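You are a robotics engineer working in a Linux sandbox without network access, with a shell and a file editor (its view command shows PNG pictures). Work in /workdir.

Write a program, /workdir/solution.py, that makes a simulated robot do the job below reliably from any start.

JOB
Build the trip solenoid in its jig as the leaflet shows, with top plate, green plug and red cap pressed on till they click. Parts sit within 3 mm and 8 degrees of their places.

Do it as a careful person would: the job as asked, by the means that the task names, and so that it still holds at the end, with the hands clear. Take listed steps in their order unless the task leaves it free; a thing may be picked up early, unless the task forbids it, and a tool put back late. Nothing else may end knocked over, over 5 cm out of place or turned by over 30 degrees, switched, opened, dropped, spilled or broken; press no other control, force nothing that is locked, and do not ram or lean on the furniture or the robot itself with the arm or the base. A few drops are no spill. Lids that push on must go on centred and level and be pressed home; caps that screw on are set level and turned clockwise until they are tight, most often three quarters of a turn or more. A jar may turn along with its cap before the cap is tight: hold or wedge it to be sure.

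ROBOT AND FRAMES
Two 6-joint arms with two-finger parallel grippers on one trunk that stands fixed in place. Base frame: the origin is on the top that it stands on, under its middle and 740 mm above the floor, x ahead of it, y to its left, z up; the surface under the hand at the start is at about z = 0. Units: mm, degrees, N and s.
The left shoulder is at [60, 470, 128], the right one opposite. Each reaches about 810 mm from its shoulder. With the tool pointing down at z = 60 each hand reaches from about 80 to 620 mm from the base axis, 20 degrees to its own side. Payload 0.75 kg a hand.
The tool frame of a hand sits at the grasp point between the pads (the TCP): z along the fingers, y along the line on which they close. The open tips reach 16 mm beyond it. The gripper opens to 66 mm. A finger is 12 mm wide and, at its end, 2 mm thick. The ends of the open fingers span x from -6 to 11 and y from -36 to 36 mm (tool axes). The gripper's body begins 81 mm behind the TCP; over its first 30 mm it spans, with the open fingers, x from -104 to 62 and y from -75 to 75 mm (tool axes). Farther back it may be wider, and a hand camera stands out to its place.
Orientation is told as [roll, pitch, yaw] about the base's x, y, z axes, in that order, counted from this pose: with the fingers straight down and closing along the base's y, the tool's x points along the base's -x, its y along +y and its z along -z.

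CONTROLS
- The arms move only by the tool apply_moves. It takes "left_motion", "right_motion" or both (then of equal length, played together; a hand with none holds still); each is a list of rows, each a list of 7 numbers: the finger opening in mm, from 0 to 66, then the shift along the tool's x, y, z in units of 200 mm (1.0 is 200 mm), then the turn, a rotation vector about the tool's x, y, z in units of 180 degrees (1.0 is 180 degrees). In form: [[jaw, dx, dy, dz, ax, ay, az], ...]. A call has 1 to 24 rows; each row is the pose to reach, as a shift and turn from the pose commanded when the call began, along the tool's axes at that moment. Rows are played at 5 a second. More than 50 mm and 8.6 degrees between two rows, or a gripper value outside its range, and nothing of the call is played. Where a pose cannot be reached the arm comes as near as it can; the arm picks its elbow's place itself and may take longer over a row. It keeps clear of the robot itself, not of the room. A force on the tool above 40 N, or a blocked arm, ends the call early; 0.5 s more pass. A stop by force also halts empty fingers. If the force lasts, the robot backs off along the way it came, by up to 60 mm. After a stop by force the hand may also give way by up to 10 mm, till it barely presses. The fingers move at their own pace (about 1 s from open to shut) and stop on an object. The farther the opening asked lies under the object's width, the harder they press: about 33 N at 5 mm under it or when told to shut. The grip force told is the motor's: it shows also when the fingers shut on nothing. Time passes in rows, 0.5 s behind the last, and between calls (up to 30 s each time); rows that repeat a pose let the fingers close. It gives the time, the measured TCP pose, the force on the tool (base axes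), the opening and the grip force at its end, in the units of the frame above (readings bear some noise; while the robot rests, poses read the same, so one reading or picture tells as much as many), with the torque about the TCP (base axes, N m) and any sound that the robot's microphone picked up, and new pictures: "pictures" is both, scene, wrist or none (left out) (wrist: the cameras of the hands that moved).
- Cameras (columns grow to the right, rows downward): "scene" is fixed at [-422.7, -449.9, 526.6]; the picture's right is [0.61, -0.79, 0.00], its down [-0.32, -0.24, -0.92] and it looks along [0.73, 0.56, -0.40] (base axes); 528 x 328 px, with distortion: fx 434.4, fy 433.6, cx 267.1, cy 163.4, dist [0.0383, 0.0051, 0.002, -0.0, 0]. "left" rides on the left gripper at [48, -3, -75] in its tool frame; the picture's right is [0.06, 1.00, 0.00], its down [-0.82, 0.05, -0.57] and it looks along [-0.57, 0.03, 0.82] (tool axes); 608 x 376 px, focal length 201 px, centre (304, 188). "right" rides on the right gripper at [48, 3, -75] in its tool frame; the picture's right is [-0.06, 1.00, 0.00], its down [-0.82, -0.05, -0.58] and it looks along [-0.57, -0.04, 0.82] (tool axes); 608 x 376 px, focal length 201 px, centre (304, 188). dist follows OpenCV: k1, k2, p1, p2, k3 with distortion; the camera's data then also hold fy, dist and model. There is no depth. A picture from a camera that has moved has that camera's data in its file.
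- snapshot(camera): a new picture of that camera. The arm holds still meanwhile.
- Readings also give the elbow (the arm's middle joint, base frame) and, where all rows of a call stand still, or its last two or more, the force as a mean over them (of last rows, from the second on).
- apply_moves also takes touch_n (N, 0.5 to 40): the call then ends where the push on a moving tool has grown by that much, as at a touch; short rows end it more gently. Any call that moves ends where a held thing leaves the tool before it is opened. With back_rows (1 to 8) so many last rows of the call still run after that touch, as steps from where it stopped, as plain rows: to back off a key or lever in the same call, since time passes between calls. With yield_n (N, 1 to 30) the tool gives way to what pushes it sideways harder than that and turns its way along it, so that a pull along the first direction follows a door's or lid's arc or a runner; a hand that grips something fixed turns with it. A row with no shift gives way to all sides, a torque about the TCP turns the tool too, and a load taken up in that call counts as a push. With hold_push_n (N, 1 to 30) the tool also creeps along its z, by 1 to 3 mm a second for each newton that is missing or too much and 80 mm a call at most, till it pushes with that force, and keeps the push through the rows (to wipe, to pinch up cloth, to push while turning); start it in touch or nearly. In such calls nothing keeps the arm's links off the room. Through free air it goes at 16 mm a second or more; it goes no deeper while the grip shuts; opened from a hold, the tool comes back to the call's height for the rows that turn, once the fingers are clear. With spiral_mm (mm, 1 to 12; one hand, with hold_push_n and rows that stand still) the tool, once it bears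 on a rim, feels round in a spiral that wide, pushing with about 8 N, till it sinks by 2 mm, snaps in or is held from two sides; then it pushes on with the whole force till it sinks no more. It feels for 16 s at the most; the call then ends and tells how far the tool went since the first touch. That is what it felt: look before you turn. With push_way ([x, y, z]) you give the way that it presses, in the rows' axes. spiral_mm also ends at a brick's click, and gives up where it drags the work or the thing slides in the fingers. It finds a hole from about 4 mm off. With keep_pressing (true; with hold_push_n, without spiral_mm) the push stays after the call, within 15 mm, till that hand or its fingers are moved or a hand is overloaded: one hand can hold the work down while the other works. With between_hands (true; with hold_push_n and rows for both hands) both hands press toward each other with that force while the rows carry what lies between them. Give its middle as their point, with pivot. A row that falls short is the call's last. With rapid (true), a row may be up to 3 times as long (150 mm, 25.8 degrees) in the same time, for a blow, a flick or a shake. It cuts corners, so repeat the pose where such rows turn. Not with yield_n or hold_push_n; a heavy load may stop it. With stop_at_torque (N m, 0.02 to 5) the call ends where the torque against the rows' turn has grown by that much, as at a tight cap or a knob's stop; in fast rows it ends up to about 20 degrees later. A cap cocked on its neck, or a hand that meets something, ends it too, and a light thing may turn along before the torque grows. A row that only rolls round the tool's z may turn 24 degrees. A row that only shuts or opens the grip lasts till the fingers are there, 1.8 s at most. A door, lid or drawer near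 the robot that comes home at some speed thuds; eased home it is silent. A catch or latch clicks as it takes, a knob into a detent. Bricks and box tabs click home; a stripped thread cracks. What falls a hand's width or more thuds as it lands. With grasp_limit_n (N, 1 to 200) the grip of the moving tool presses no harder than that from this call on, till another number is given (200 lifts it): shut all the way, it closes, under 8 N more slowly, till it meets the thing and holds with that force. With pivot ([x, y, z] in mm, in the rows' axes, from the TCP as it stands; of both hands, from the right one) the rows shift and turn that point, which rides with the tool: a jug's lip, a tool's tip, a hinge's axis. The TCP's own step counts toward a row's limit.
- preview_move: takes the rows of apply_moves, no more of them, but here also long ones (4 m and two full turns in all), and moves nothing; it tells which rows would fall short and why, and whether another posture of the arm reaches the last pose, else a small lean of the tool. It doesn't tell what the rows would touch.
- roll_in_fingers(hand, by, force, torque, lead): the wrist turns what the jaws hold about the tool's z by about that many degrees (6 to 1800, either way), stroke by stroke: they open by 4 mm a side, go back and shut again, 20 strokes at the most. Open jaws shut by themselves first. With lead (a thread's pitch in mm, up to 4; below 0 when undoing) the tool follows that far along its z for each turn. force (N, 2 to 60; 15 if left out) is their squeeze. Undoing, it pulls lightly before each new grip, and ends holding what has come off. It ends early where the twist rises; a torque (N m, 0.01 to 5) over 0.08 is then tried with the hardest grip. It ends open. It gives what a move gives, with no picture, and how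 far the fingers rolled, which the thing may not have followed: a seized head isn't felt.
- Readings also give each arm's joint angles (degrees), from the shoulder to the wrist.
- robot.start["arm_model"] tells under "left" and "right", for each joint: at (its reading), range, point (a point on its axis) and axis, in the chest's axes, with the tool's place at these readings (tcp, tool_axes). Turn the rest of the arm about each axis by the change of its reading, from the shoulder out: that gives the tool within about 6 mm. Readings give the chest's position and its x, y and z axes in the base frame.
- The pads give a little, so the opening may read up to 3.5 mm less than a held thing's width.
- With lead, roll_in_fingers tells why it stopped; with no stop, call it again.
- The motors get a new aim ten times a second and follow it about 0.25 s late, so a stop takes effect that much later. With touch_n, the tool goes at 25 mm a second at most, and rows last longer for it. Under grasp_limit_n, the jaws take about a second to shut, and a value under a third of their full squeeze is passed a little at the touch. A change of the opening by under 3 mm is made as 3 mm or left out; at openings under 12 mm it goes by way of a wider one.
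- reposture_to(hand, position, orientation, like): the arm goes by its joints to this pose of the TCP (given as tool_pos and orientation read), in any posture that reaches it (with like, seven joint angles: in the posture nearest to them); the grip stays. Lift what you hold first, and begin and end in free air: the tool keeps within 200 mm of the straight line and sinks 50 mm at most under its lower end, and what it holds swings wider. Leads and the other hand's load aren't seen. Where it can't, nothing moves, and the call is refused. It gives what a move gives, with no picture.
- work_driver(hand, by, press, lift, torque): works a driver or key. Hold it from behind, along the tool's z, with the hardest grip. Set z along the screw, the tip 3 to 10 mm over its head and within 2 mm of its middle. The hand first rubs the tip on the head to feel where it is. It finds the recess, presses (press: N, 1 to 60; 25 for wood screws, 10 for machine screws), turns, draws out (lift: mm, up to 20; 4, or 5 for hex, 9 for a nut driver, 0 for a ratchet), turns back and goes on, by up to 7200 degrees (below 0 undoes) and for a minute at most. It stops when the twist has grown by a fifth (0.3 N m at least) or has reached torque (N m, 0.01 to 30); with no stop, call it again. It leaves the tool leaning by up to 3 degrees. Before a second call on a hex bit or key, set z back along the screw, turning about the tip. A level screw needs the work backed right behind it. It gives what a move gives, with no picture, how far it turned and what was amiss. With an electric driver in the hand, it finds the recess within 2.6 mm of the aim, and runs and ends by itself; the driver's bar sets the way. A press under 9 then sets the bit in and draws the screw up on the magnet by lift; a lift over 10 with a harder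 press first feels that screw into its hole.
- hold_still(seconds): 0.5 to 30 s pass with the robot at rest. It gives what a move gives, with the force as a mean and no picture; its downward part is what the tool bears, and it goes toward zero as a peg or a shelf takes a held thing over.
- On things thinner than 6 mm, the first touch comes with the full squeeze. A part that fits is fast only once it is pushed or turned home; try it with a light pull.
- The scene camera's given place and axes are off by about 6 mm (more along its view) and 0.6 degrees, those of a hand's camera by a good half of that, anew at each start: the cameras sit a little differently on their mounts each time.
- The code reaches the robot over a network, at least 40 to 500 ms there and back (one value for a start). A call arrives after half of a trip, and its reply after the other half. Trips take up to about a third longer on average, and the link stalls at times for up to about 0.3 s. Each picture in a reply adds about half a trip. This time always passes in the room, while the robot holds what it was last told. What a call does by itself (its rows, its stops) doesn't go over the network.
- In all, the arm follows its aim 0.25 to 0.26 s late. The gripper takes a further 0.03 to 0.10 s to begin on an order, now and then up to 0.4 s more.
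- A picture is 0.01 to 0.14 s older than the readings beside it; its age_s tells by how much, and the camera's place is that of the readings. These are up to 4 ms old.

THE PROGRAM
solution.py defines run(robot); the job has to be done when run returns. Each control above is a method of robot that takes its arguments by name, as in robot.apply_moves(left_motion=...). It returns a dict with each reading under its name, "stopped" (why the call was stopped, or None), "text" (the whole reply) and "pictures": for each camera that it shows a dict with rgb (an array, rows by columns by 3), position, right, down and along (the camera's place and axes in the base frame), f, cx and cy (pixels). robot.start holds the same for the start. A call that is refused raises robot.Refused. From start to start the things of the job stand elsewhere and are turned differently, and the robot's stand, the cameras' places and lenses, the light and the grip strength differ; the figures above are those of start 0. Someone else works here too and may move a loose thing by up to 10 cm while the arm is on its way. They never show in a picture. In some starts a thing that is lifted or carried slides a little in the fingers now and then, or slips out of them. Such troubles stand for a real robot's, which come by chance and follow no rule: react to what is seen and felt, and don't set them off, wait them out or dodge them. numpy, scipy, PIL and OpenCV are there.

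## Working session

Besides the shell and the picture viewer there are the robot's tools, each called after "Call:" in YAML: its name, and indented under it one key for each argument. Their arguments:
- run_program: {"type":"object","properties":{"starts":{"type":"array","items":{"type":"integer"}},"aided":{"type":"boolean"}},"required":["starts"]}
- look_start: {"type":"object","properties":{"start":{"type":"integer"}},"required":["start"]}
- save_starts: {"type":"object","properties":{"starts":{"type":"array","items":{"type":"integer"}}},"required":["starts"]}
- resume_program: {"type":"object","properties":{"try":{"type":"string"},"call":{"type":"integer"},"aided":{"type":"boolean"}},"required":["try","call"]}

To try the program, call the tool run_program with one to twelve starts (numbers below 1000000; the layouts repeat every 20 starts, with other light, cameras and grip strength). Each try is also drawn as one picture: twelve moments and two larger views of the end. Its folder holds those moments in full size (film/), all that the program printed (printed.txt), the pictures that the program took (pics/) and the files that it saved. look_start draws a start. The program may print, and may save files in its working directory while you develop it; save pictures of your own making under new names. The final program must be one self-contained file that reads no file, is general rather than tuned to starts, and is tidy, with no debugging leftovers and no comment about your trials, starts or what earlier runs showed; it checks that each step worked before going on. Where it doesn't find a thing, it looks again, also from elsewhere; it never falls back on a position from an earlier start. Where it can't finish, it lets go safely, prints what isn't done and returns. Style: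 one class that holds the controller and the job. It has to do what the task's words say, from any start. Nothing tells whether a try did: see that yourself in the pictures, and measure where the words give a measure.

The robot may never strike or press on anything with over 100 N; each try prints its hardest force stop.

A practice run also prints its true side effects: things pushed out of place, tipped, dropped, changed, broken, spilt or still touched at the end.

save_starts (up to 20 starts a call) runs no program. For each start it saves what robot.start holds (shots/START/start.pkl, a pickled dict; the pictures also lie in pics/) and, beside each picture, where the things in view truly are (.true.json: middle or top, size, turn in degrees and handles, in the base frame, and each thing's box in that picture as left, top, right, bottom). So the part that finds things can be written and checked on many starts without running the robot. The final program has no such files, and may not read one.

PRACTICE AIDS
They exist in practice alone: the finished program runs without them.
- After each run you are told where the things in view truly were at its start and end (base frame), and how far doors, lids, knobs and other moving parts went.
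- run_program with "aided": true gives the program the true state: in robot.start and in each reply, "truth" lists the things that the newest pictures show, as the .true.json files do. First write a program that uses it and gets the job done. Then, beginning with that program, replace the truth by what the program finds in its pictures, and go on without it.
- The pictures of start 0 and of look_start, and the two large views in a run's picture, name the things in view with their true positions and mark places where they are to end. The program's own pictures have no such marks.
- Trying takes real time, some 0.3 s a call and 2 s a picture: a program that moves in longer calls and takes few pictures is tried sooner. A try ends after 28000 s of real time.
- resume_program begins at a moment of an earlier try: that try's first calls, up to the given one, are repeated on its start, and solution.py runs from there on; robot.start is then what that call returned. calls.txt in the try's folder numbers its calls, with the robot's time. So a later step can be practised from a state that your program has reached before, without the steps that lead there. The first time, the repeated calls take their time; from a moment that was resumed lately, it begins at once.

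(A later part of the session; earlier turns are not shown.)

View /workdir/pics/scenes0.png

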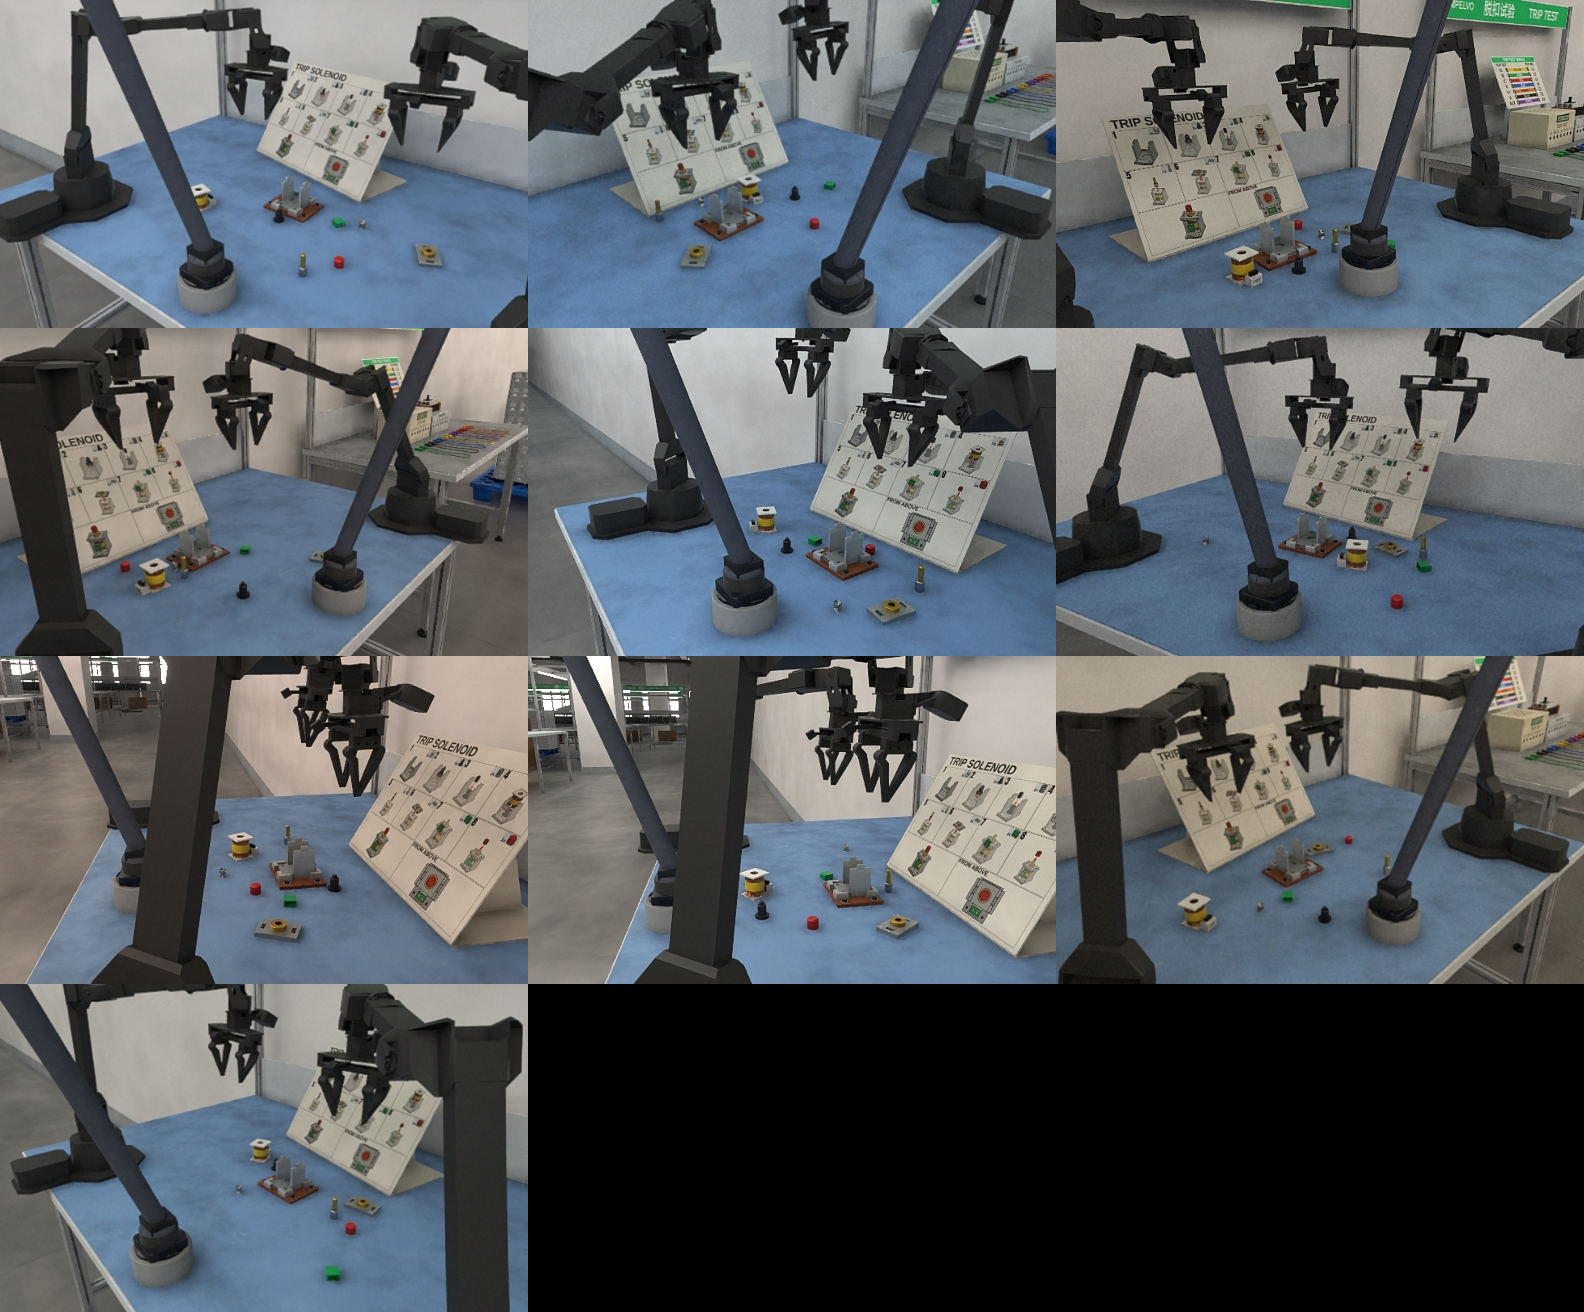

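View /workdir/pics/scenes1.png

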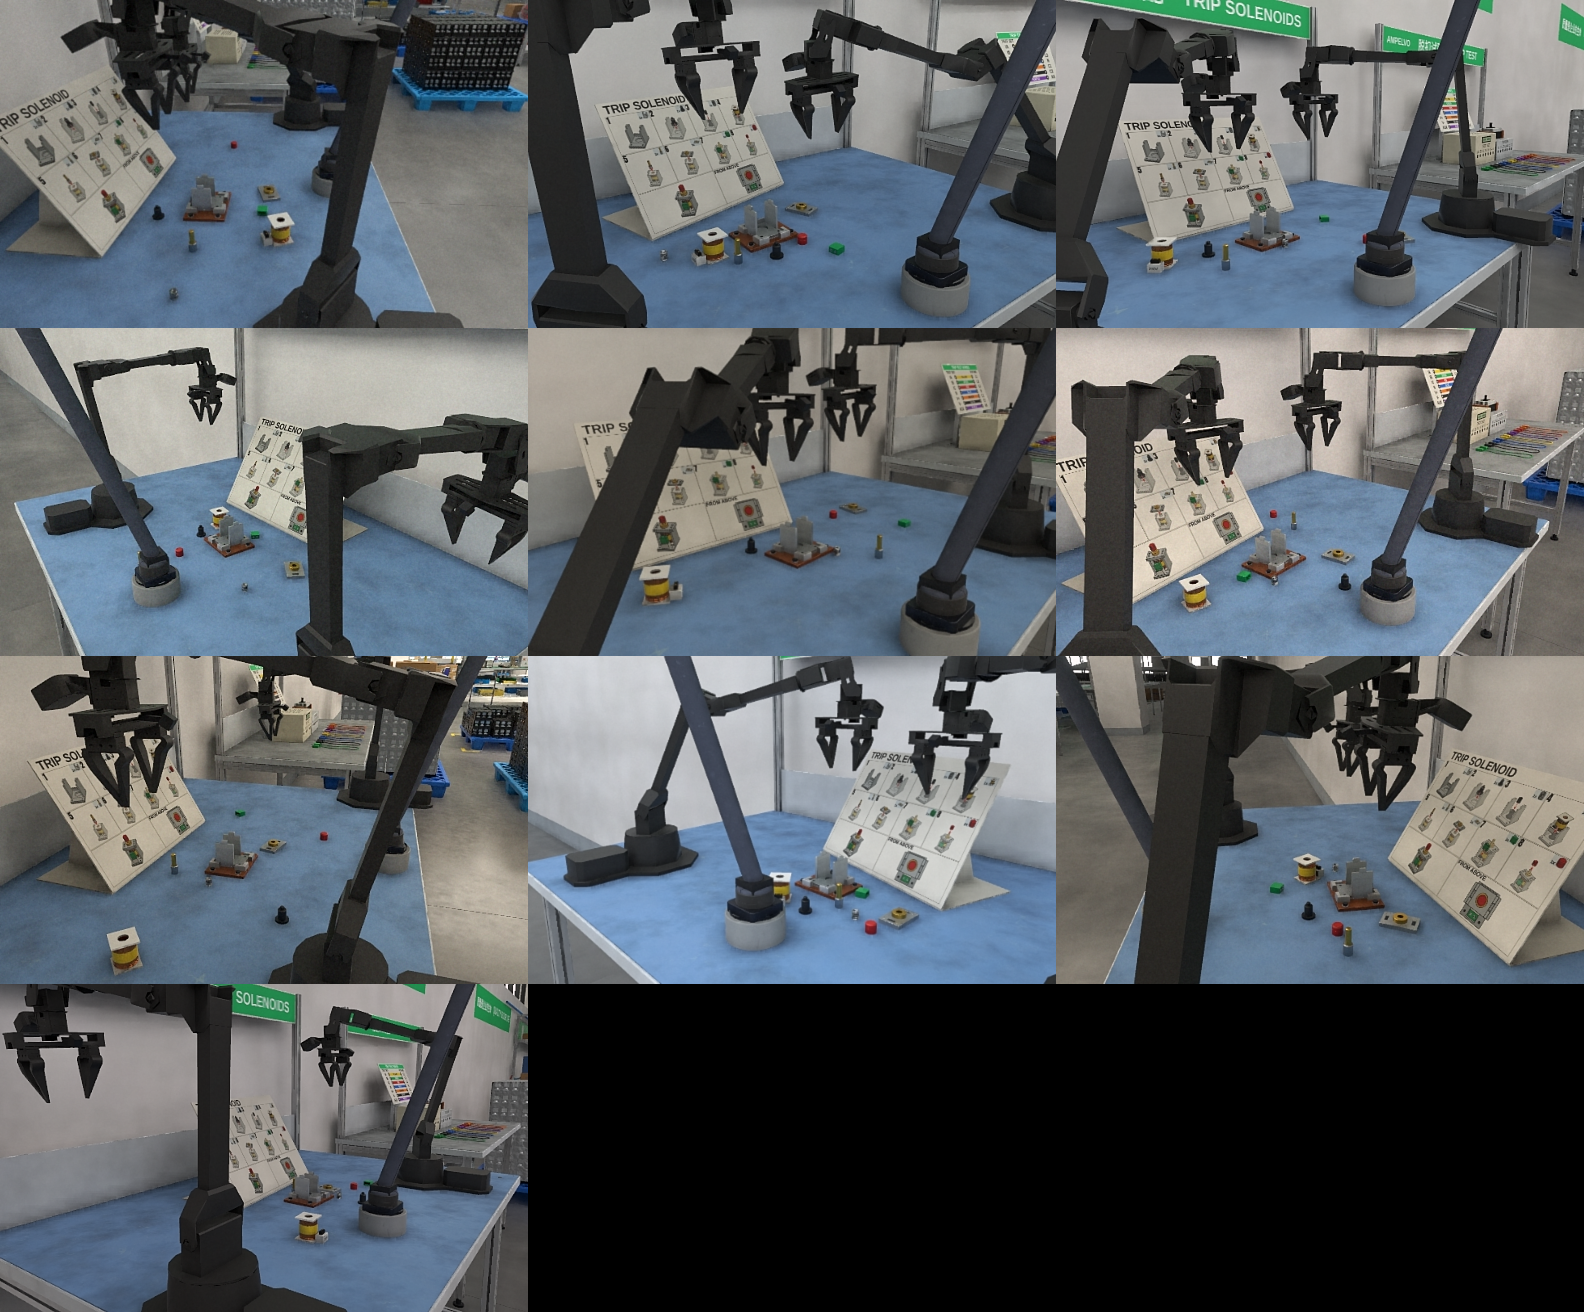

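```bash
mkdir -p /workdir/dev; cd /workdir; cat > dev/base.py <<'E'
import numpy as np, pickle, json
from scipy.spatial.transform import Rotation as Rot
R0=np.diag([-1.,1,-1])
def rpy2R(o): return Rot.from_euler('xyz',o,degrees=True).as_matrix()@R0
def R2rpy(R): return Rot.from_matrix(R@R0).as_euler('xyz',degrees=True)
class Bot:
    def __init__(s,robot):
        s.r=robot; s.last=robot.start; s.jaw={'left':66.,'right':66.}; s.log=[]
    def pose(s,h): return np.array(s.last[h+'_tool_pos'],float), rpy2R(s.last[h+'_orientation'])
    def rec(s,res):
        s.last=res; s.log.append({k:v for k,v in res.items()}); return res
    def move(s,h,p,R,jaw=None,step=45.,dstep=8.,settle=1,**kw):
        if jaw is not None: s.jaw[h]=jaw
        while True:
            p0,Rc=s.pose(h)
            d=Rc.T@(np.array(p)-p0); w=Rot.from_matrix(Rc.T@R).as_rotvec(degrees=True)
            n=int(max(1,np.ceil(np.linalg.norm(d)/step),np.ceil(np.linalg.norm(w)/dstep)))
            m=min(n,24-settle)
            rows=[[s.jaw[h],*(d*(i+1)/n/200),*(w*(i+1)/n/180)] for i in range(m)]
            rows+=[rows[-1]]*settle
            res=s.rec(s.r.apply_moves(**{h+'_motion':[list(map(float,r)) for r in rows]},**(kw if m==n else {})))
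            if m==n or res['stopped']: return res
    def snap(s,c): return s.rec(s.r.snapshot(camera=c))
    def save(s): pickle.dump(s.log,open('log.pkl','wb'))
def truth(res): return {t['name']:t for t in res['truth']} if isinstance(res['truth'],list) else res['truth']
E
cat > dev/e1.py <<'E'
def run(robot):
    b=Bot(robot)
    print(type(robot.start['truth']), robot.start['truth'])
    T=truth(robot.start)
    L=T['leaflet']; c=np.array(L['centre']); yaw=np.radians(L['yaw'])
    ex=np.array([np.cos(yaw),np.sin(yaw),0]); ey=np.array([-np.sin(yaw),np.cos(yaw),0])
    yw=np.degrees(yaw)+90
    h='left'
    b.move('right',[300,-330,250],rpy2R([0,0,0]))
    for (u,v,z,pitch) in [(0,-270,200,-45),(-105,-190,215,-45),(0,-190,215,-45),(105,-190,215,-45),(105,-225,140,-45),(0,-225,140,-45),(-105,-225,140,-45)]:
        p=c+ex*u+ey*v; p[2]=z
        R=Rot.from_euler('z',yw,degrees=True).as_matrix()@rpy2R([0,pitch,0])
        r=b.move(h,p,R,pictures='wrist')
        print(p,r['text'])
    b.save()
E
cat dev/base.py dev/e1.py > solution.py
```

```text
(no output)
```

Call:
run_program:
  starts: [0]
  aided: true

```text
start 0: the program ran to its end; ended at 12 s after 8 calls; force stops 0; side effects: none; picture: runs/003_start0/film.png
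truly, at the start (base frame, mm): iron core middle [272.0, 44.0, 16.0], turned -66.0 degrees; return spring middle [360.0, -120.0, 8.0], turned -20.0 degrees; solenoid coil middle [215.0, 229.0, 24.0], turned 73.0 degrees; solenoid plunger middle [143.0, -105.0, 24.0], turned 98.0 degrees; top plate middle [342.0, -270.0, 8.0], turned 27.0 degrees; terminal plug middle [338.0, -73.0, 7.0], turned -34.0 degrees; striker cap middle [209.0, -145.0, 9.0], turned 147.0 degrees; solenoid yoke middle [342.0, 50.0, 41.0], turned -90.0 degrees; leaflet middle [604.0, 113.0, 133.0], turned -105.0 degrees
truly, at the end (base frame, mm): iron core middle [272.0, 44.0, 16.0], turned -66.0 degrees; return spring middle [360.0, -120.0, 8.0], turned -20.0 degrees; solenoid coil middle [215.0, 229.0, 24.0], turned 73.0 degrees; solenoid plunger middle [143.0, -105.0, 24.0], turned 98.0 degrees; top plate middle [342.0, -270.0, 8.0], turned 27.0 degrees; terminal plug middle [338.0, -73.0, 7.0], turned -34.0 degrees; striker cap middle [209.0, -145.0, 9.0], turned 147.0 degrees; leaflet middle [604.0, 113.0, 133.0], turned -105.0 degrees; solenoid yoke middle [342.0, 50.0, 41.0], turned -90.0 degrees
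8.8, 433.1]
left joints allow a turn about the tool's z of: [240.0, -110.0]
chest position: [-0.1, -0.0, 128.1]
chest axes: [[1.0, 0.0, 0.0], [0.0, 1.0, 0.0], [0.0, 0.0, 1.0]]
[359.49068935  69.81207339 140.        ] t: 9.0
left_tool_pos: [362.4, 68.1, 144.6]
left_orientation: [-0.1, -45.4, -14.7]
left_wrist_force: [1.1, -3.8, 3.3]
left_moment: [0.2, 0.07, 0.23]
left_width: 66.0
left_grasp_force: 0.0
left_joint angles: [65.7, 13.2, 0.0, 100.7, -50.1, 45.9, 80.6]
left_elbow: [112.0, 355.1, 406.1]
right_tool_pos: [301.9, -329.4, 246.2]
right_orientation: [-0.1, 0.3, -0.1]
right_wrist_force: [5.0, 3.5, 1.5]
right_moment: [0.04, -0.17, -0.05]
right_width: 66.0
right_grasp_force: 0.1
right_joint angles: [30.1, -14.7, 0.0, 102.3, 0.1, 92.8, 30.2]
right_elbow: [43.8, -478.8, 433.1]
left joints allow a turn about the tool's z of: [250.0, -90.0]
chest position: [-0.1, -0.0, 128.1]
chest axes: [[1.0, 0.0, 0.0], [0.0, 1.0, 0.0], [0.0, 0.0, 1.0]]
[386.66668908 171.23428515 140.        ] t: 10.5
left_tool_pos: [385.7, 169.5, 129.0]
left_orientation: [0.5, -44.2, -15.3]
left_wrist_force: [5.9, -8.7, -0.8]
left_moment: [0.19, 0.01, 0.18]
left_width: 66.0
left_grasp_force: 0.0
left_joint angles: [54.2, 1.9, 0.0, 118.9, -52.4, 34.1, 77.3]
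left_elbow: [101.0, 414.0, 426.0]
right_tool_pos: [301.7, -329.5, 246.2]
right_orientation: [-0.1, 0.4, -0.1]
right_wrist_force: [5.7, 3.2, 1.1]
right_moment: [0.04, -0.1, -0.03]
right_width: 66.0
right_grasp_force: 0.1
right_joint angles: [30.1, -14.7, 0.0, 102.3, 0.1, 92.8, 30.2]
right_elbow: [43.8, -478.8, 433.1]
left joints allow a turn about the tool's z of: [250.0, -100.0]
chest position: [-0.1, -0.0, 128.1]
chest axes: [[1.0, 0.0, 0.0], [0.0, 1.0, 0.0], [0.0, 0.0, 1.0]]
[413.84268882 272.65649691 140.        ] t: 11.9
left_tool_pos: [414.9, 273.4, 141.9]
left_orientation: [-0.2, -45.1, -14.9]
left_wrist_force: [7.5, -7.9, 0.0]
left_moment: [0.26, 0.09, 0.15]
left_width: 66.0
left_grasp_force: 0.1
left_joint angles: [36.2, -9.1, 0.0, 129.3, -42.4, 22.2, 55.6]
left_elbow: [68.7, 463.0, 434.0]
right_tool_pos: [301.6, -329.6, 246.3]
right_orientation: [-0.1, 0.4, -0.2]
right_wrist_force: [5.3, 2.6, 1.3]
right_moment: [0.05, -0.16, -0.04]
right_width: 66.0
right_grasp_force: 0.1
right_joint angles: [30.1, -14.8, 0.0, 102.4, 0.1, 92.8, 30.2]
right_elbow: [43.8, -478.8, 433.1]
left joints allow a turn about the tool's z of: [230.0, -120.0]
chest position: [-0.1, -0.0, 128.1]
chest axes: [[1.0, 0.0, 0.0], [0.0, 1.0, 0.0], [0.0, 0.0, 1.0]]
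```

```bash
cd /workdir; ls runs/003_start0 runs/003_start0/pics; cat runs/003_start0/calls.txt | cut -c1-200; head -c 600 runs/003_start0/printed.txt; cat > dev/mont.py <<'E'
import sys
from PIL import Image
out=sys.argv[1]; cols=int(sys.argv[2]); sc=float(sys.argv[3]); fs=sys.argv[4:]
ims=[Image.open(f).convert('RGB') for f in fs]
ims=[(im.rotate(180) if 'scene' not in f and 'film' not in f else im) for im,f in zip(ims,fs)]
ims=[im.resize((int(im.width*sc),int(im.height*sc)),Image.LANCZOS) for im in ims]
W=max(i.width for i in ims);H=max(i.height for i in ims)
M=Image.new('RGB',(W*cols,H*((len(ims)+cols-1)//cols)))
for i,im in enumerate(ims): M.paste(im,((i%cols)*W,(i//cols)*H))
M.save(out)
E
python3 dev/mont.py pics/m.png 3 1 runs/003_start0/pics/00[1-9]*_left.png
```

```text
runs/003_start0:
calls.txt
film
film.png
log.pkl
pics
printed.txt
solution.py

runs/003_start0/pics:
000_left.json
000_left.png
000_right.json
000_right.png
000_scene.json
000_scene.png
002_left.json
002_left.png
003_left.json
003_left.png
004_left.json
004_left.png
006_left.json
006_left.png
007_left.json
007_left.png
008_left.json
008_left.png
009_left.json
009_left.png
1 1.4 s apply_moves
2 3.4 s apply_moves
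3 4.8 s apply_moves
4 6.2 s apply_moves
5 7.7 s apply_moves
6 9.0 s apply_moves
7 10.5 s apply_moves
8 11.9 s apply_moves
<class 'list'> [{'name': 'iron core', 'centre': [272.0, 44.0, 16.0], 'size': [26.0, 26.0, 31.0], 'yaw': -66.0, 'tilt': 0, 'foot_top_z': [0.0, 31.0]}, {'name': 'return spring', 'centre': [360.0, -120.0, 8.0], 'size': [14.0, 14.0, 16.0], 'yaw': -20.0, 'tilt': 0, 'foot_top_z': [0.0, 16.0]}, {'name': 'solenoid coil', 'centre': [215.0, 229.0, 24.0], 'size': [42.0, 60.0, 48.0], 'yaw': 73.0, 'tilt': 0, 'foot_top_z': [0.0, 48.0]}, {'name': 'solenoid plunger', 'centre': [143.0, -105.0, 24.0], 'size': [16.0, 16.0, 48.0], 'yaw': 98.0, 'tilt': 0, 'foot_top_z': [0.0, 48.0]}, {'name': 'top plate', 'centre':
```

View /workdir/pics/m.png

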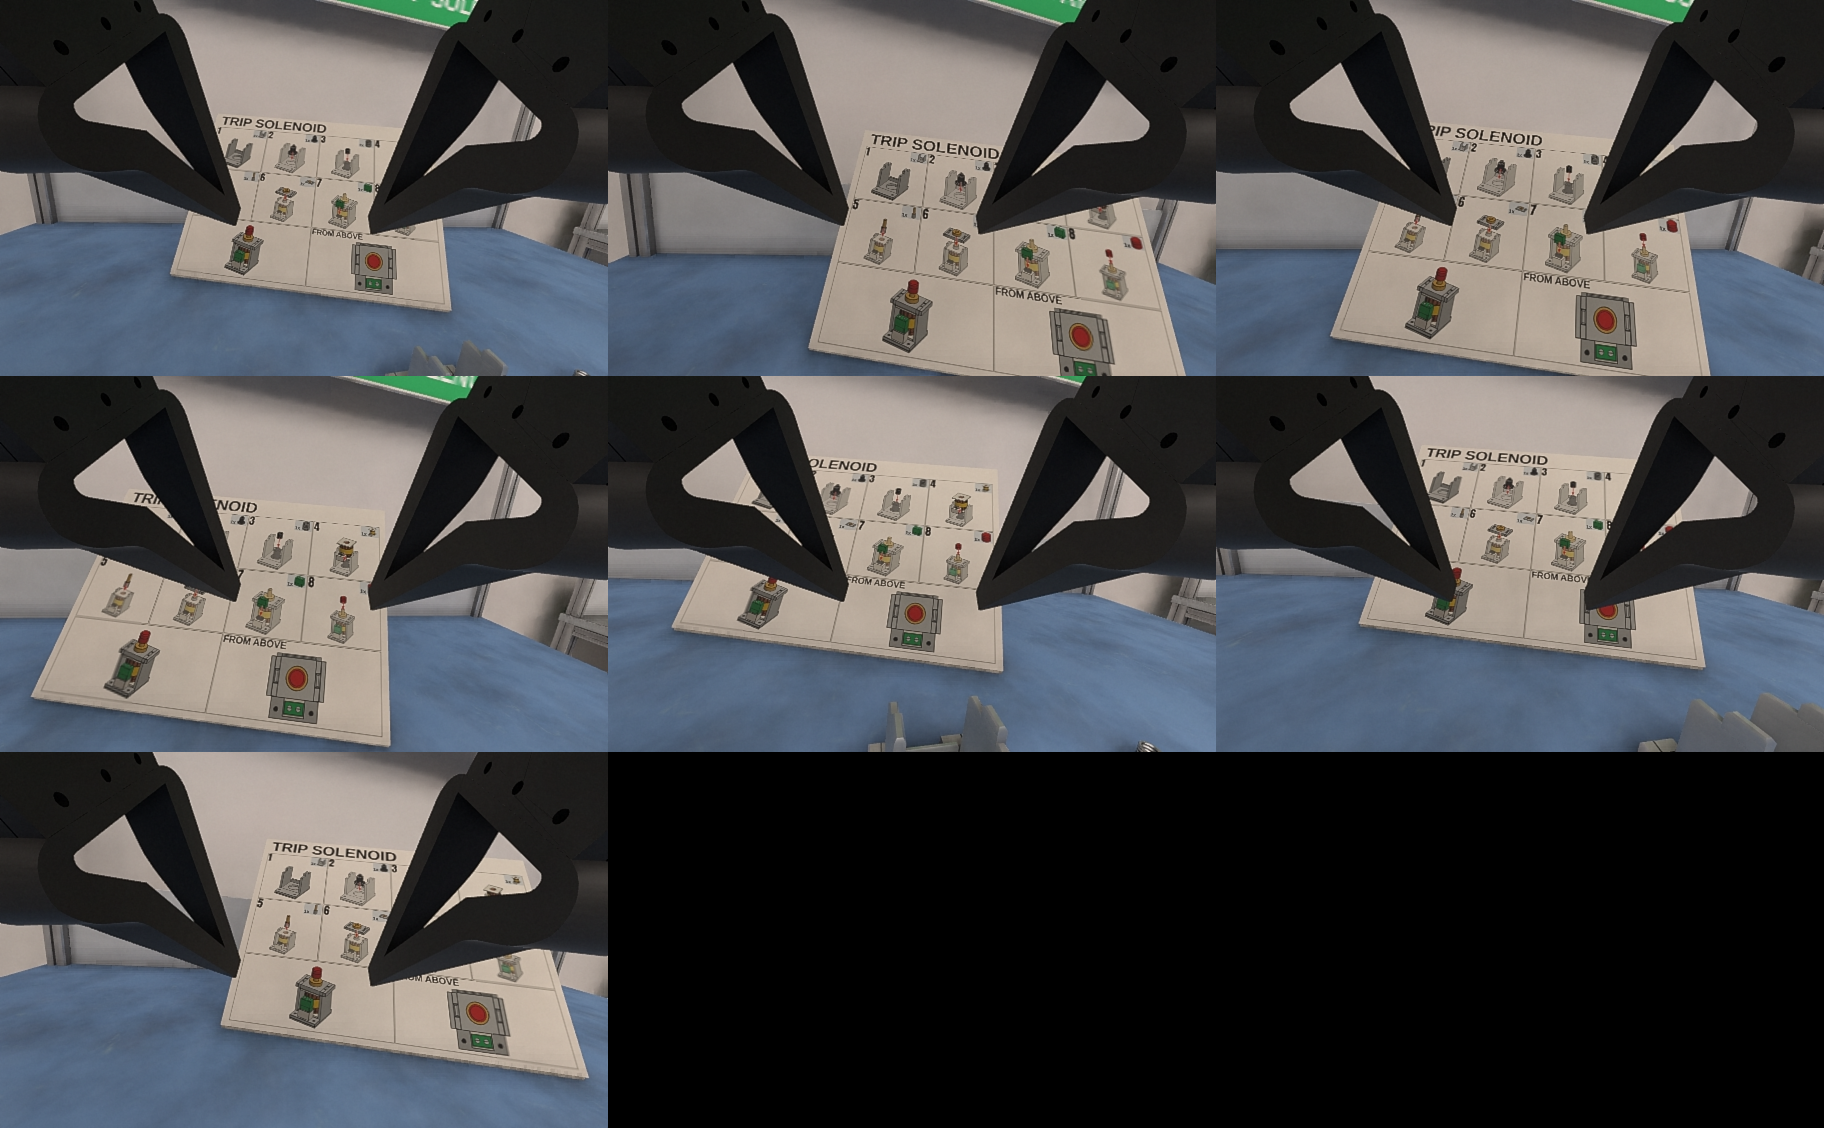

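```bash
cd /workdir; cat > dev/e1.py <<'E'
def run(robot):
    b=Bot(robot)
    T=truth(robot.start)
    L=T['leaflet']; c=np.array(L['centre']); yaw=np.radians(L['yaw'])
    ex=np.array([np.cos(yaw),np.sin(yaw),0]); ey=np.array([-np.sin(yaw),np.cos(yaw),0]); ez=np.array([0,0,1.])
    yw=np.degrees(yaw)+90
    h='left'
    b.move('right',[300,-330,250],rpy2R([0,0,0]))
    n=-0.89*ey+0.45*ez
    R=Rot.from_euler('z',yw,degrees=True).as_matrix()@rpy2R([0,-42,0])
    p=c+ey*-200; p[2]=220; b.move(h,p,R)
    for (u,z) in [(-150,205),(-50,205),(50,205),(150,205),(150,135),(50,135),(-50,135),(-150,135),(-100,65),(100,65)]:
        p=c+ex*u+ey*(-96+z*134/265); p[2]=z; p+=n*38
        r=b.move(h,p,R)
        r=b.move(h,p,R,pictures='wrist')
        print(p,r['left_tool_pos'],r['stopped'])
    b.save()
E
cat dev/base.py dev/e1.py > solution.py
```

```text
(no output)
```

Call:
run_program:
  starts: [0]
  aided: true

```text
start 0: the program ran to its end; ended at 28 s after 22 calls; force stops 0; side effects: none; picture: runs/004_start0/film.png
truly, at the start (base frame, mm): iron core middle [272.0, 44.0, 16.0], turned -66.0 degrees; return spring middle [360.0, -120.0, 8.0], turned -20.0 degrees; solenoid coil middle [215.0, 229.0, 24.0], turned 73.0 degrees; solenoid plunger middle [143.0, -105.0, 24.0], turned 98.0 degrees; top plate middle [342.0, -270.0, 8.0], turned 27.0 degrees; terminal plug middle [338.0, -73.0, 7.0], turned -34.0 degrees; striker cap middle [209.0, -145.0, 9.0], turned 147.0 degrees; solenoid yoke middle [342.0, 50.0, 41.0], turned -90.0 degrees; leaflet middle [604.0, 113.0, 133.0], turned -105.0 degrees
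truly, at the end (base frame, mm): iron core middle [272.0, 44.0, 16.0], turned -66.0 degrees; return spring middle [360.0, -120.0, 8.0], turned -20.0 degrees; solenoid coil middle [215.0, 229.0, 24.0], turned 73.0 degrees; solenoid plunger middle [143.0, -105.0, 24.0], turned 98.0 degrees; top plate middle [342.0, -270.0, 8.0], turned 27.0 degrees; terminal plug middle [338.0, -73.0, 7.0], turned -34.0 degrees; striker cap middle [209.0, -145.0, 9.0], turned 147.0 degrees; leaflet middle [604.0, 113.0, 133.0], turned -105.0 degrees; solenoid yoke middle [342.0, 50.0, 41.0], turned -90.0 degrees
[617.55460165 264.6594825  222.1       ] [617.2, 266.9, 222.0] None
[591.67269714 168.06689987 222.1       ] [592.3, 168.1, 221.8] None
[565.79079263  71.47431724 222.1       ] [567.3, 70.5, 223.1] None
[539.90888812 -25.11826539 222.1       ] [547.8, 10.3, 220.9] None
[505.71875887 -15.95704787 152.1       ] [506.1, -15.6, 151.2] None
[531.60066338  80.63553476 152.1       ] [532.0, 81.0, 155.0] None
[557.48256789 177.22811739 152.1       ] [557.5, 177.9, 151.1] None
[583.3644724  273.82070002 152.1       ] [583.6, 275.3, 153.3] None
[536.2333909  234.68562622  82.1       ] [535.5, 234.5, 81.1] None
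[484.46958188  41.50046097  82.1       ] [483.7, 39.6, 81.8] None
```

```bash
cd /workdir; python3 - <<'E'
from PIL import Image
import glob
fs=sorted(glob.glob('runs/004_start0/pics/*_left.png'))[1:]
M=Image.new('RGB',(5*380,2*520))
for i,f in enumerate(fs):
    im=Image.open(f).rotate(180).crop((220,110,410,370)).resize((380,520),Image.LANCZOS)
    M.paste(im,((i%5)*380,(i//5)*520))
M.save('pics/m.png')
E
```

```text
(no output)
```

View /workdir/pics/m.png

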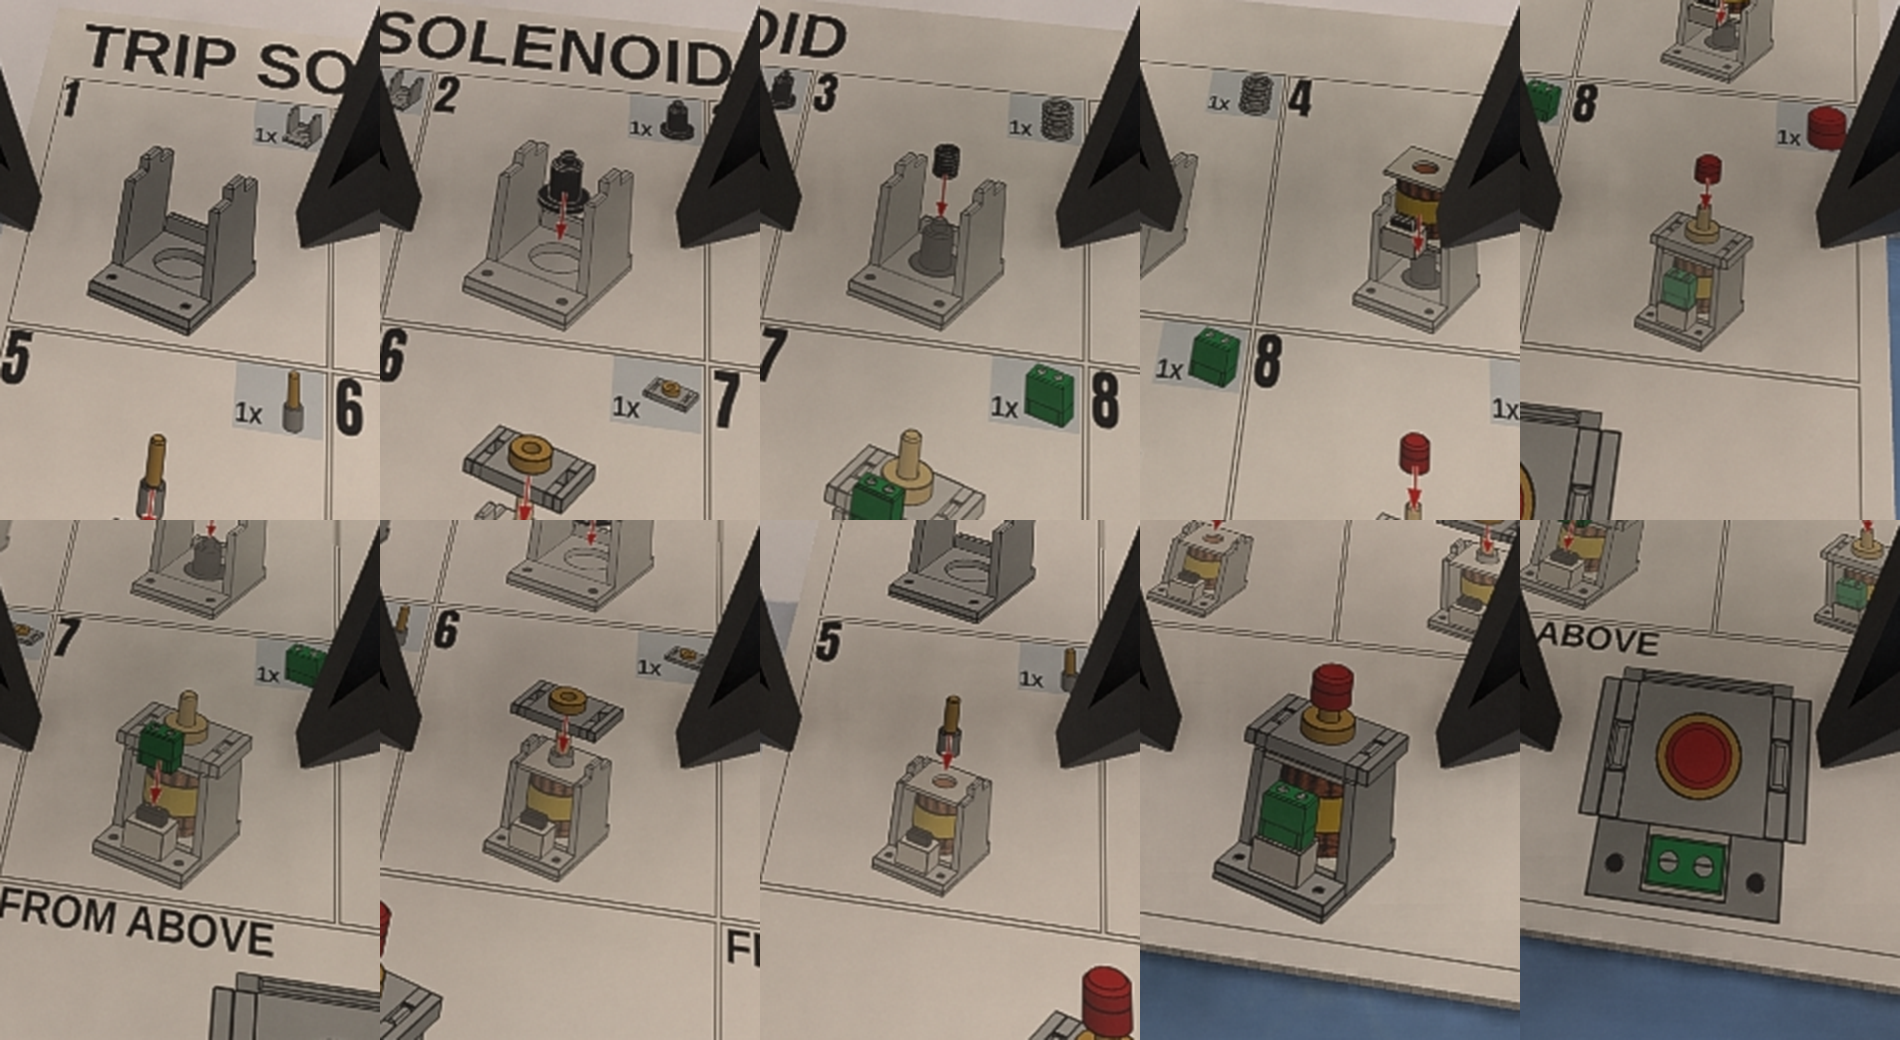

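```bash
cd /workdir
cat > dev/e1.py <<'E'
def run(robot):
    b=Bot(robot)
    T=truth(robot.start)
    def orbit(h,name,yaws,zt,back,pitch):
        c=np.array(T[name]['centre'])
        for i,y in enumerate(yaws):
            R=rpy2R([0,pitch,y]); f=np.array([np.cos(np.radians(y)),np.sin(np.radians(y)),0])
            p=c-f*back; p[2]=zt
            if i==0:
                q=b.pose(h)[0]; q[2]=max(q[2],130); b.move(h,q,b.pose(h)[1])
                b.move(h,[p[0],p[1],140],R)
            b.move(h,p,R)
            r=b.move(h,p,R,pictures='wrist'); b.log[-1]['tag']=(h,name)
            print(name,p.round(),r[h+'_tool_pos'],r[h+'_orientation'],r['stopped'])
    b.move('right',[300,-330,250],rpy2R([0,0,0]))
    orbit('left','solenoid yoke',[0,-45,-90,-135],105,0,0)
    orbit('left','solenoid yoke',[-135,-90,-45,0,40],100,35,-30)
    orbit('left','solenoid coil',[30,-17,-62,-107,-150],80,0,0)
    orbit('left','solenoid coil',[-150,-107,-62,-17,30],65,35,-30)
    orbit('left','iron core',[0,-45],60,10,0)
    orbit('left','iron core',[0,-45],50,25,-35)
    b.move('left',b.pose('left')[0]+[0,0,100],b.pose('left')[1])
    b.move('left',[300,330,250],rpy2R([0,0,0]))
    orbit('right','top plate',[0,27,72,117],45,0,0)
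    orbit('right','top plate',[117,72,27],40,25,-35)
    orbit('right','terminal plug',[-34,11,56,101,146],45,-10,0)
    orbit('right','terminal plug',[146,101,56,11,-34],42,15,-35)
    orbit('right','return spring',[0,45],45,-10,0)
    orbit('right','return spring',[45,0],42,15,-35)
    orbit('right','striker cap',[0,45],45,-10,0)
    orbit('right','striker cap',[45,80],42,15,-35)
    orbit('right','solenoid plunger',[80,45],75,-10,0)
    orbit('right','solenoid plunger',[45,80],70,25,-35)
    b.save()
E
cat dev/base.py dev/e1.py > solution.py
```

```text
(no output)
```

Call:
run_program:
  starts: [0]
  aided: true

```text
start 0: the program ran to its end; ended at 201 s after 139 calls; force stops 0; side effects: none; picture: runs/005_start0/film.png
truly, at the start (base frame, mm): iron core middle [272.0, 44.0, 16.0], turned -66.0 degrees; return spring middle [360.0, -120.0, 8.0], turned -20.0 degrees; solenoid coil middle [215.0, 229.0, 24.0], turned 73.0 degrees; solenoid plunger middle [143.0, -105.0, 24.0], turned 98.0 degrees; top plate middle [342.0, -270.0, 8.0], turned 27.0 degrees; terminal plug middle [338.0, -73.0, 7.0], turned -34.0 degrees; striker cap middle [209.0, -145.0, 9.0], turned 147.0 degrees; solenoid yoke middle [342.0, 50.0, 41.0], turned -90.0 degrees; leaflet middle [604.0, 113.0, 133.0], turned -105.0 degrees
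truly, at the end (base frame, mm): iron core middle [272.0, 44.0, 16.0], turned -66.0 degrees; return spring middle [360.0, -120.0, 8.0], turned -20.0 degrees; solenoid coil middle [215.0, 229.0, 24.0], turned 73.0 degrees; solenoid plunger middle [143.0, -105.0, 24.0], turned 98.0 degrees; top plate middle [342.0, -270.0, 8.0], turned 27.0 degrees; terminal plug middle [338.0, -73.0, 7.0], turned -34.0 degrees; striker cap middle [209.0, -145.0, 9.0], turned 147.0 degrees; solenoid yoke middle [342.0, 50.0, 41.0], turned -90.0 degrees; leaflet middle [604.0, 113.0, 133.0], turned -105.0 degrees
 60.] [261.1, 44.1, 57.3] [-0.1, 0.1, 0.1] None
iron core [265.  51.  60.] [265.8, 53.5, 52.1] [0.5, 1.0, -44.9] None
iron core [247.  44.  50.] [246.7, 43.9, 49.7] [-0.1, -35.1, -0.1] None
iron core [254.  62.  50.] [254.6, 62.1, 49.5] [0.1, -35.0, -45.0] None
top plate [ 342. -270.   45.] [341.4, -269.6, 43.9] [-0.2, 0.0, 0.3] None
top plate [ 342. -270.   45.] [341.8, -271.4, 43.3] [0.1, 0.3, 27.0] None
top plate [ 342. -270.   45.] [341.4, -270.0, 43.3] [0.0, 0.2, 72.4] None
top plate [ 342. -270.   45.] [341.1, -269.8, 44.0] [0.3, -0.1, 117.2] None
top plate [ 353. -292.   40.] [352.6, -292.4, 39.3] [0.2, -35.1, 116.8] None
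top plate [ 334. -294.   40.] [334.4, -293.5, 39.9] [0.0, -35.3, 71.9] None
top plate [ 320. -281.   40.] [319.0, -280.5, 41.7] [-0.1, -35.5, 27.2] None
terminal plug [346. -79.  45.] [346.1, -76.9, 46.2] [0.1, 0.1, -34.2] None
terminal plug [348. -71.  45.] [348.2, -70.9, 44.3] [-0.2, 0.1, 10.9] None
terminal plug [344. -65.  45.] [343.4, -64.1, 45.6] [0.1, -0.1, 56.3] None
terminal plug [336. -63.  45.] [335.3, -63.7, 39.0] [0.5, 0.5, 101.2] None
terminal plug [330. -67.  45.] [329.2, -67.5, 45.0] [0.0, -0.1, 146.2] None
terminal plug [350. -81.  42.] [349.9, -80.8, 41.2] [-0.4, -35.2, 146.4] None
terminal plug [341. -88.  42.] [340.6, -87.5, 41.6] [0.0, -34.8, 100.8] None
terminal plug [330. -85.  42.] [328.6, -84.3, 42.8] [0.0, -35.3, 56.4] None
terminal plug [323. -76.  42.] [323.4, -75.5, 42.3] [0.0, -35.0, 10.9] None
terminal plug [326. -65.  42.] [325.6, -64.0, 42.0] [0.0, -34.9, -34.1] None
return spring [ 370. -120.   45.] [371.2, -120.9, 44.7] [-0.1, 0.0, -0.1] None
return spring [ 367. -113.   45.] [366.8, -113.0, 44.5] [-0.2, 0.1, 45.3] None
return spring [ 349. -131.   42.] [349.1, -129.6, 42.2] [0.1, -35.1, 45.3] None
return spring [ 345. -120.   42.] [344.7, -120.4, 40.9] [0.0, -34.9, -0.3] None
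striker cap [ 219. -145.   45.] [217.6, -146.4, 43.7] [-0.1, 0.1, -0.2] None
striker cap [ 216. -138.   45.] [216.4, -137.7, 43.9] [0.0, 0.3, 45.3] None
striker cap [ 198. -156.   42.] [197.1, -156.4, 40.2] [-0.2, -34.8, 45.5] None
striker cap [ 206. -160.   42.] [206.3, -160.6, 38.0] [0.6, -34.6, 79.5] None
solenoid plunger [145. -95.  75.] [144.7, -94.8, 74.3] [0.2, 0.0, 80.1] None
solenoid plunger [150. -98.  75.] [149.5, -99.9, 70.9] [-0.6, 0.6, 45.1] None
solenoid plunger [ 125. -123.   70.] [124.9, -122.3, 69.1] [0.0, -35.0, 45.1] None
solenoid plunger [ 139. -130.   70.] [138.2, -131.8, 67.9] [-0.1, -34.5, 80.2] None
```

```bash
cd /workdir; cat > dev/crops.py <<'E'
import pickle,sys,numpy as np
from PIL import Image, ImageDraw
def load(run):
    return pickle.load(open(f'/workdir/runs/{run}/log.pkl','rb'))
def proj(p,X):
    d=np.asarray(X,float)-p['position']; z=d@p['along']
    return np.stack([p['cx']+p['f']*(d@p['right'])/z,p['cy']+p['f']*(d@p['down'])/z],-1)
def sheet(ims,cols,out):
    W=max(i.width for i in ims);H=max(i.height for i in ims)
    M=Image.new('RGB',(W*cols,H*((len(ims)+cols-1)//cols)))
    for i,im in enumerate(ims): M.paste(im,((i%cols)*W,(i//cols)*H))
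    M.save(out)
if __name__=='__main__':
    log=load(sys.argv[1]); half=int(sys.argv[2]); sc=float(sys.argv[3]); cols=int(sys.argv[4]); names=sys.argv[5:]
    ims=[]
    for k,r in enumerate(log):
        if 'tag' in r and any(n in r['tag'][1] for n in names):
            p=r['pictures'][r['tag'][0]]
            t=[t for t in r['truth'] if t['name']==r['tag'][1]][0]
            u,v=proj(p,t['centre'])
            im=Image.fromarray(p['rgb']).crop((int(u-half),int(v-half),int(u+half),int(v+half))).rotate(180).resize((int(2*half*sc),)*2,Image.LANCZOS)
            im=Image.fromarray((255*(np.asarray(im)/255.)**0.75).astype('uint8'))
            ImageDraw.Draw(im).text((2,2),str(k),fill=(255,255,0))
            ims.append(im)
    sheet(ims,cols,'/workdir/pics/m.png')
E
python3 dev/crops.py 005_start0 110 2.2 3 yoke
```

```text
(no output)
```

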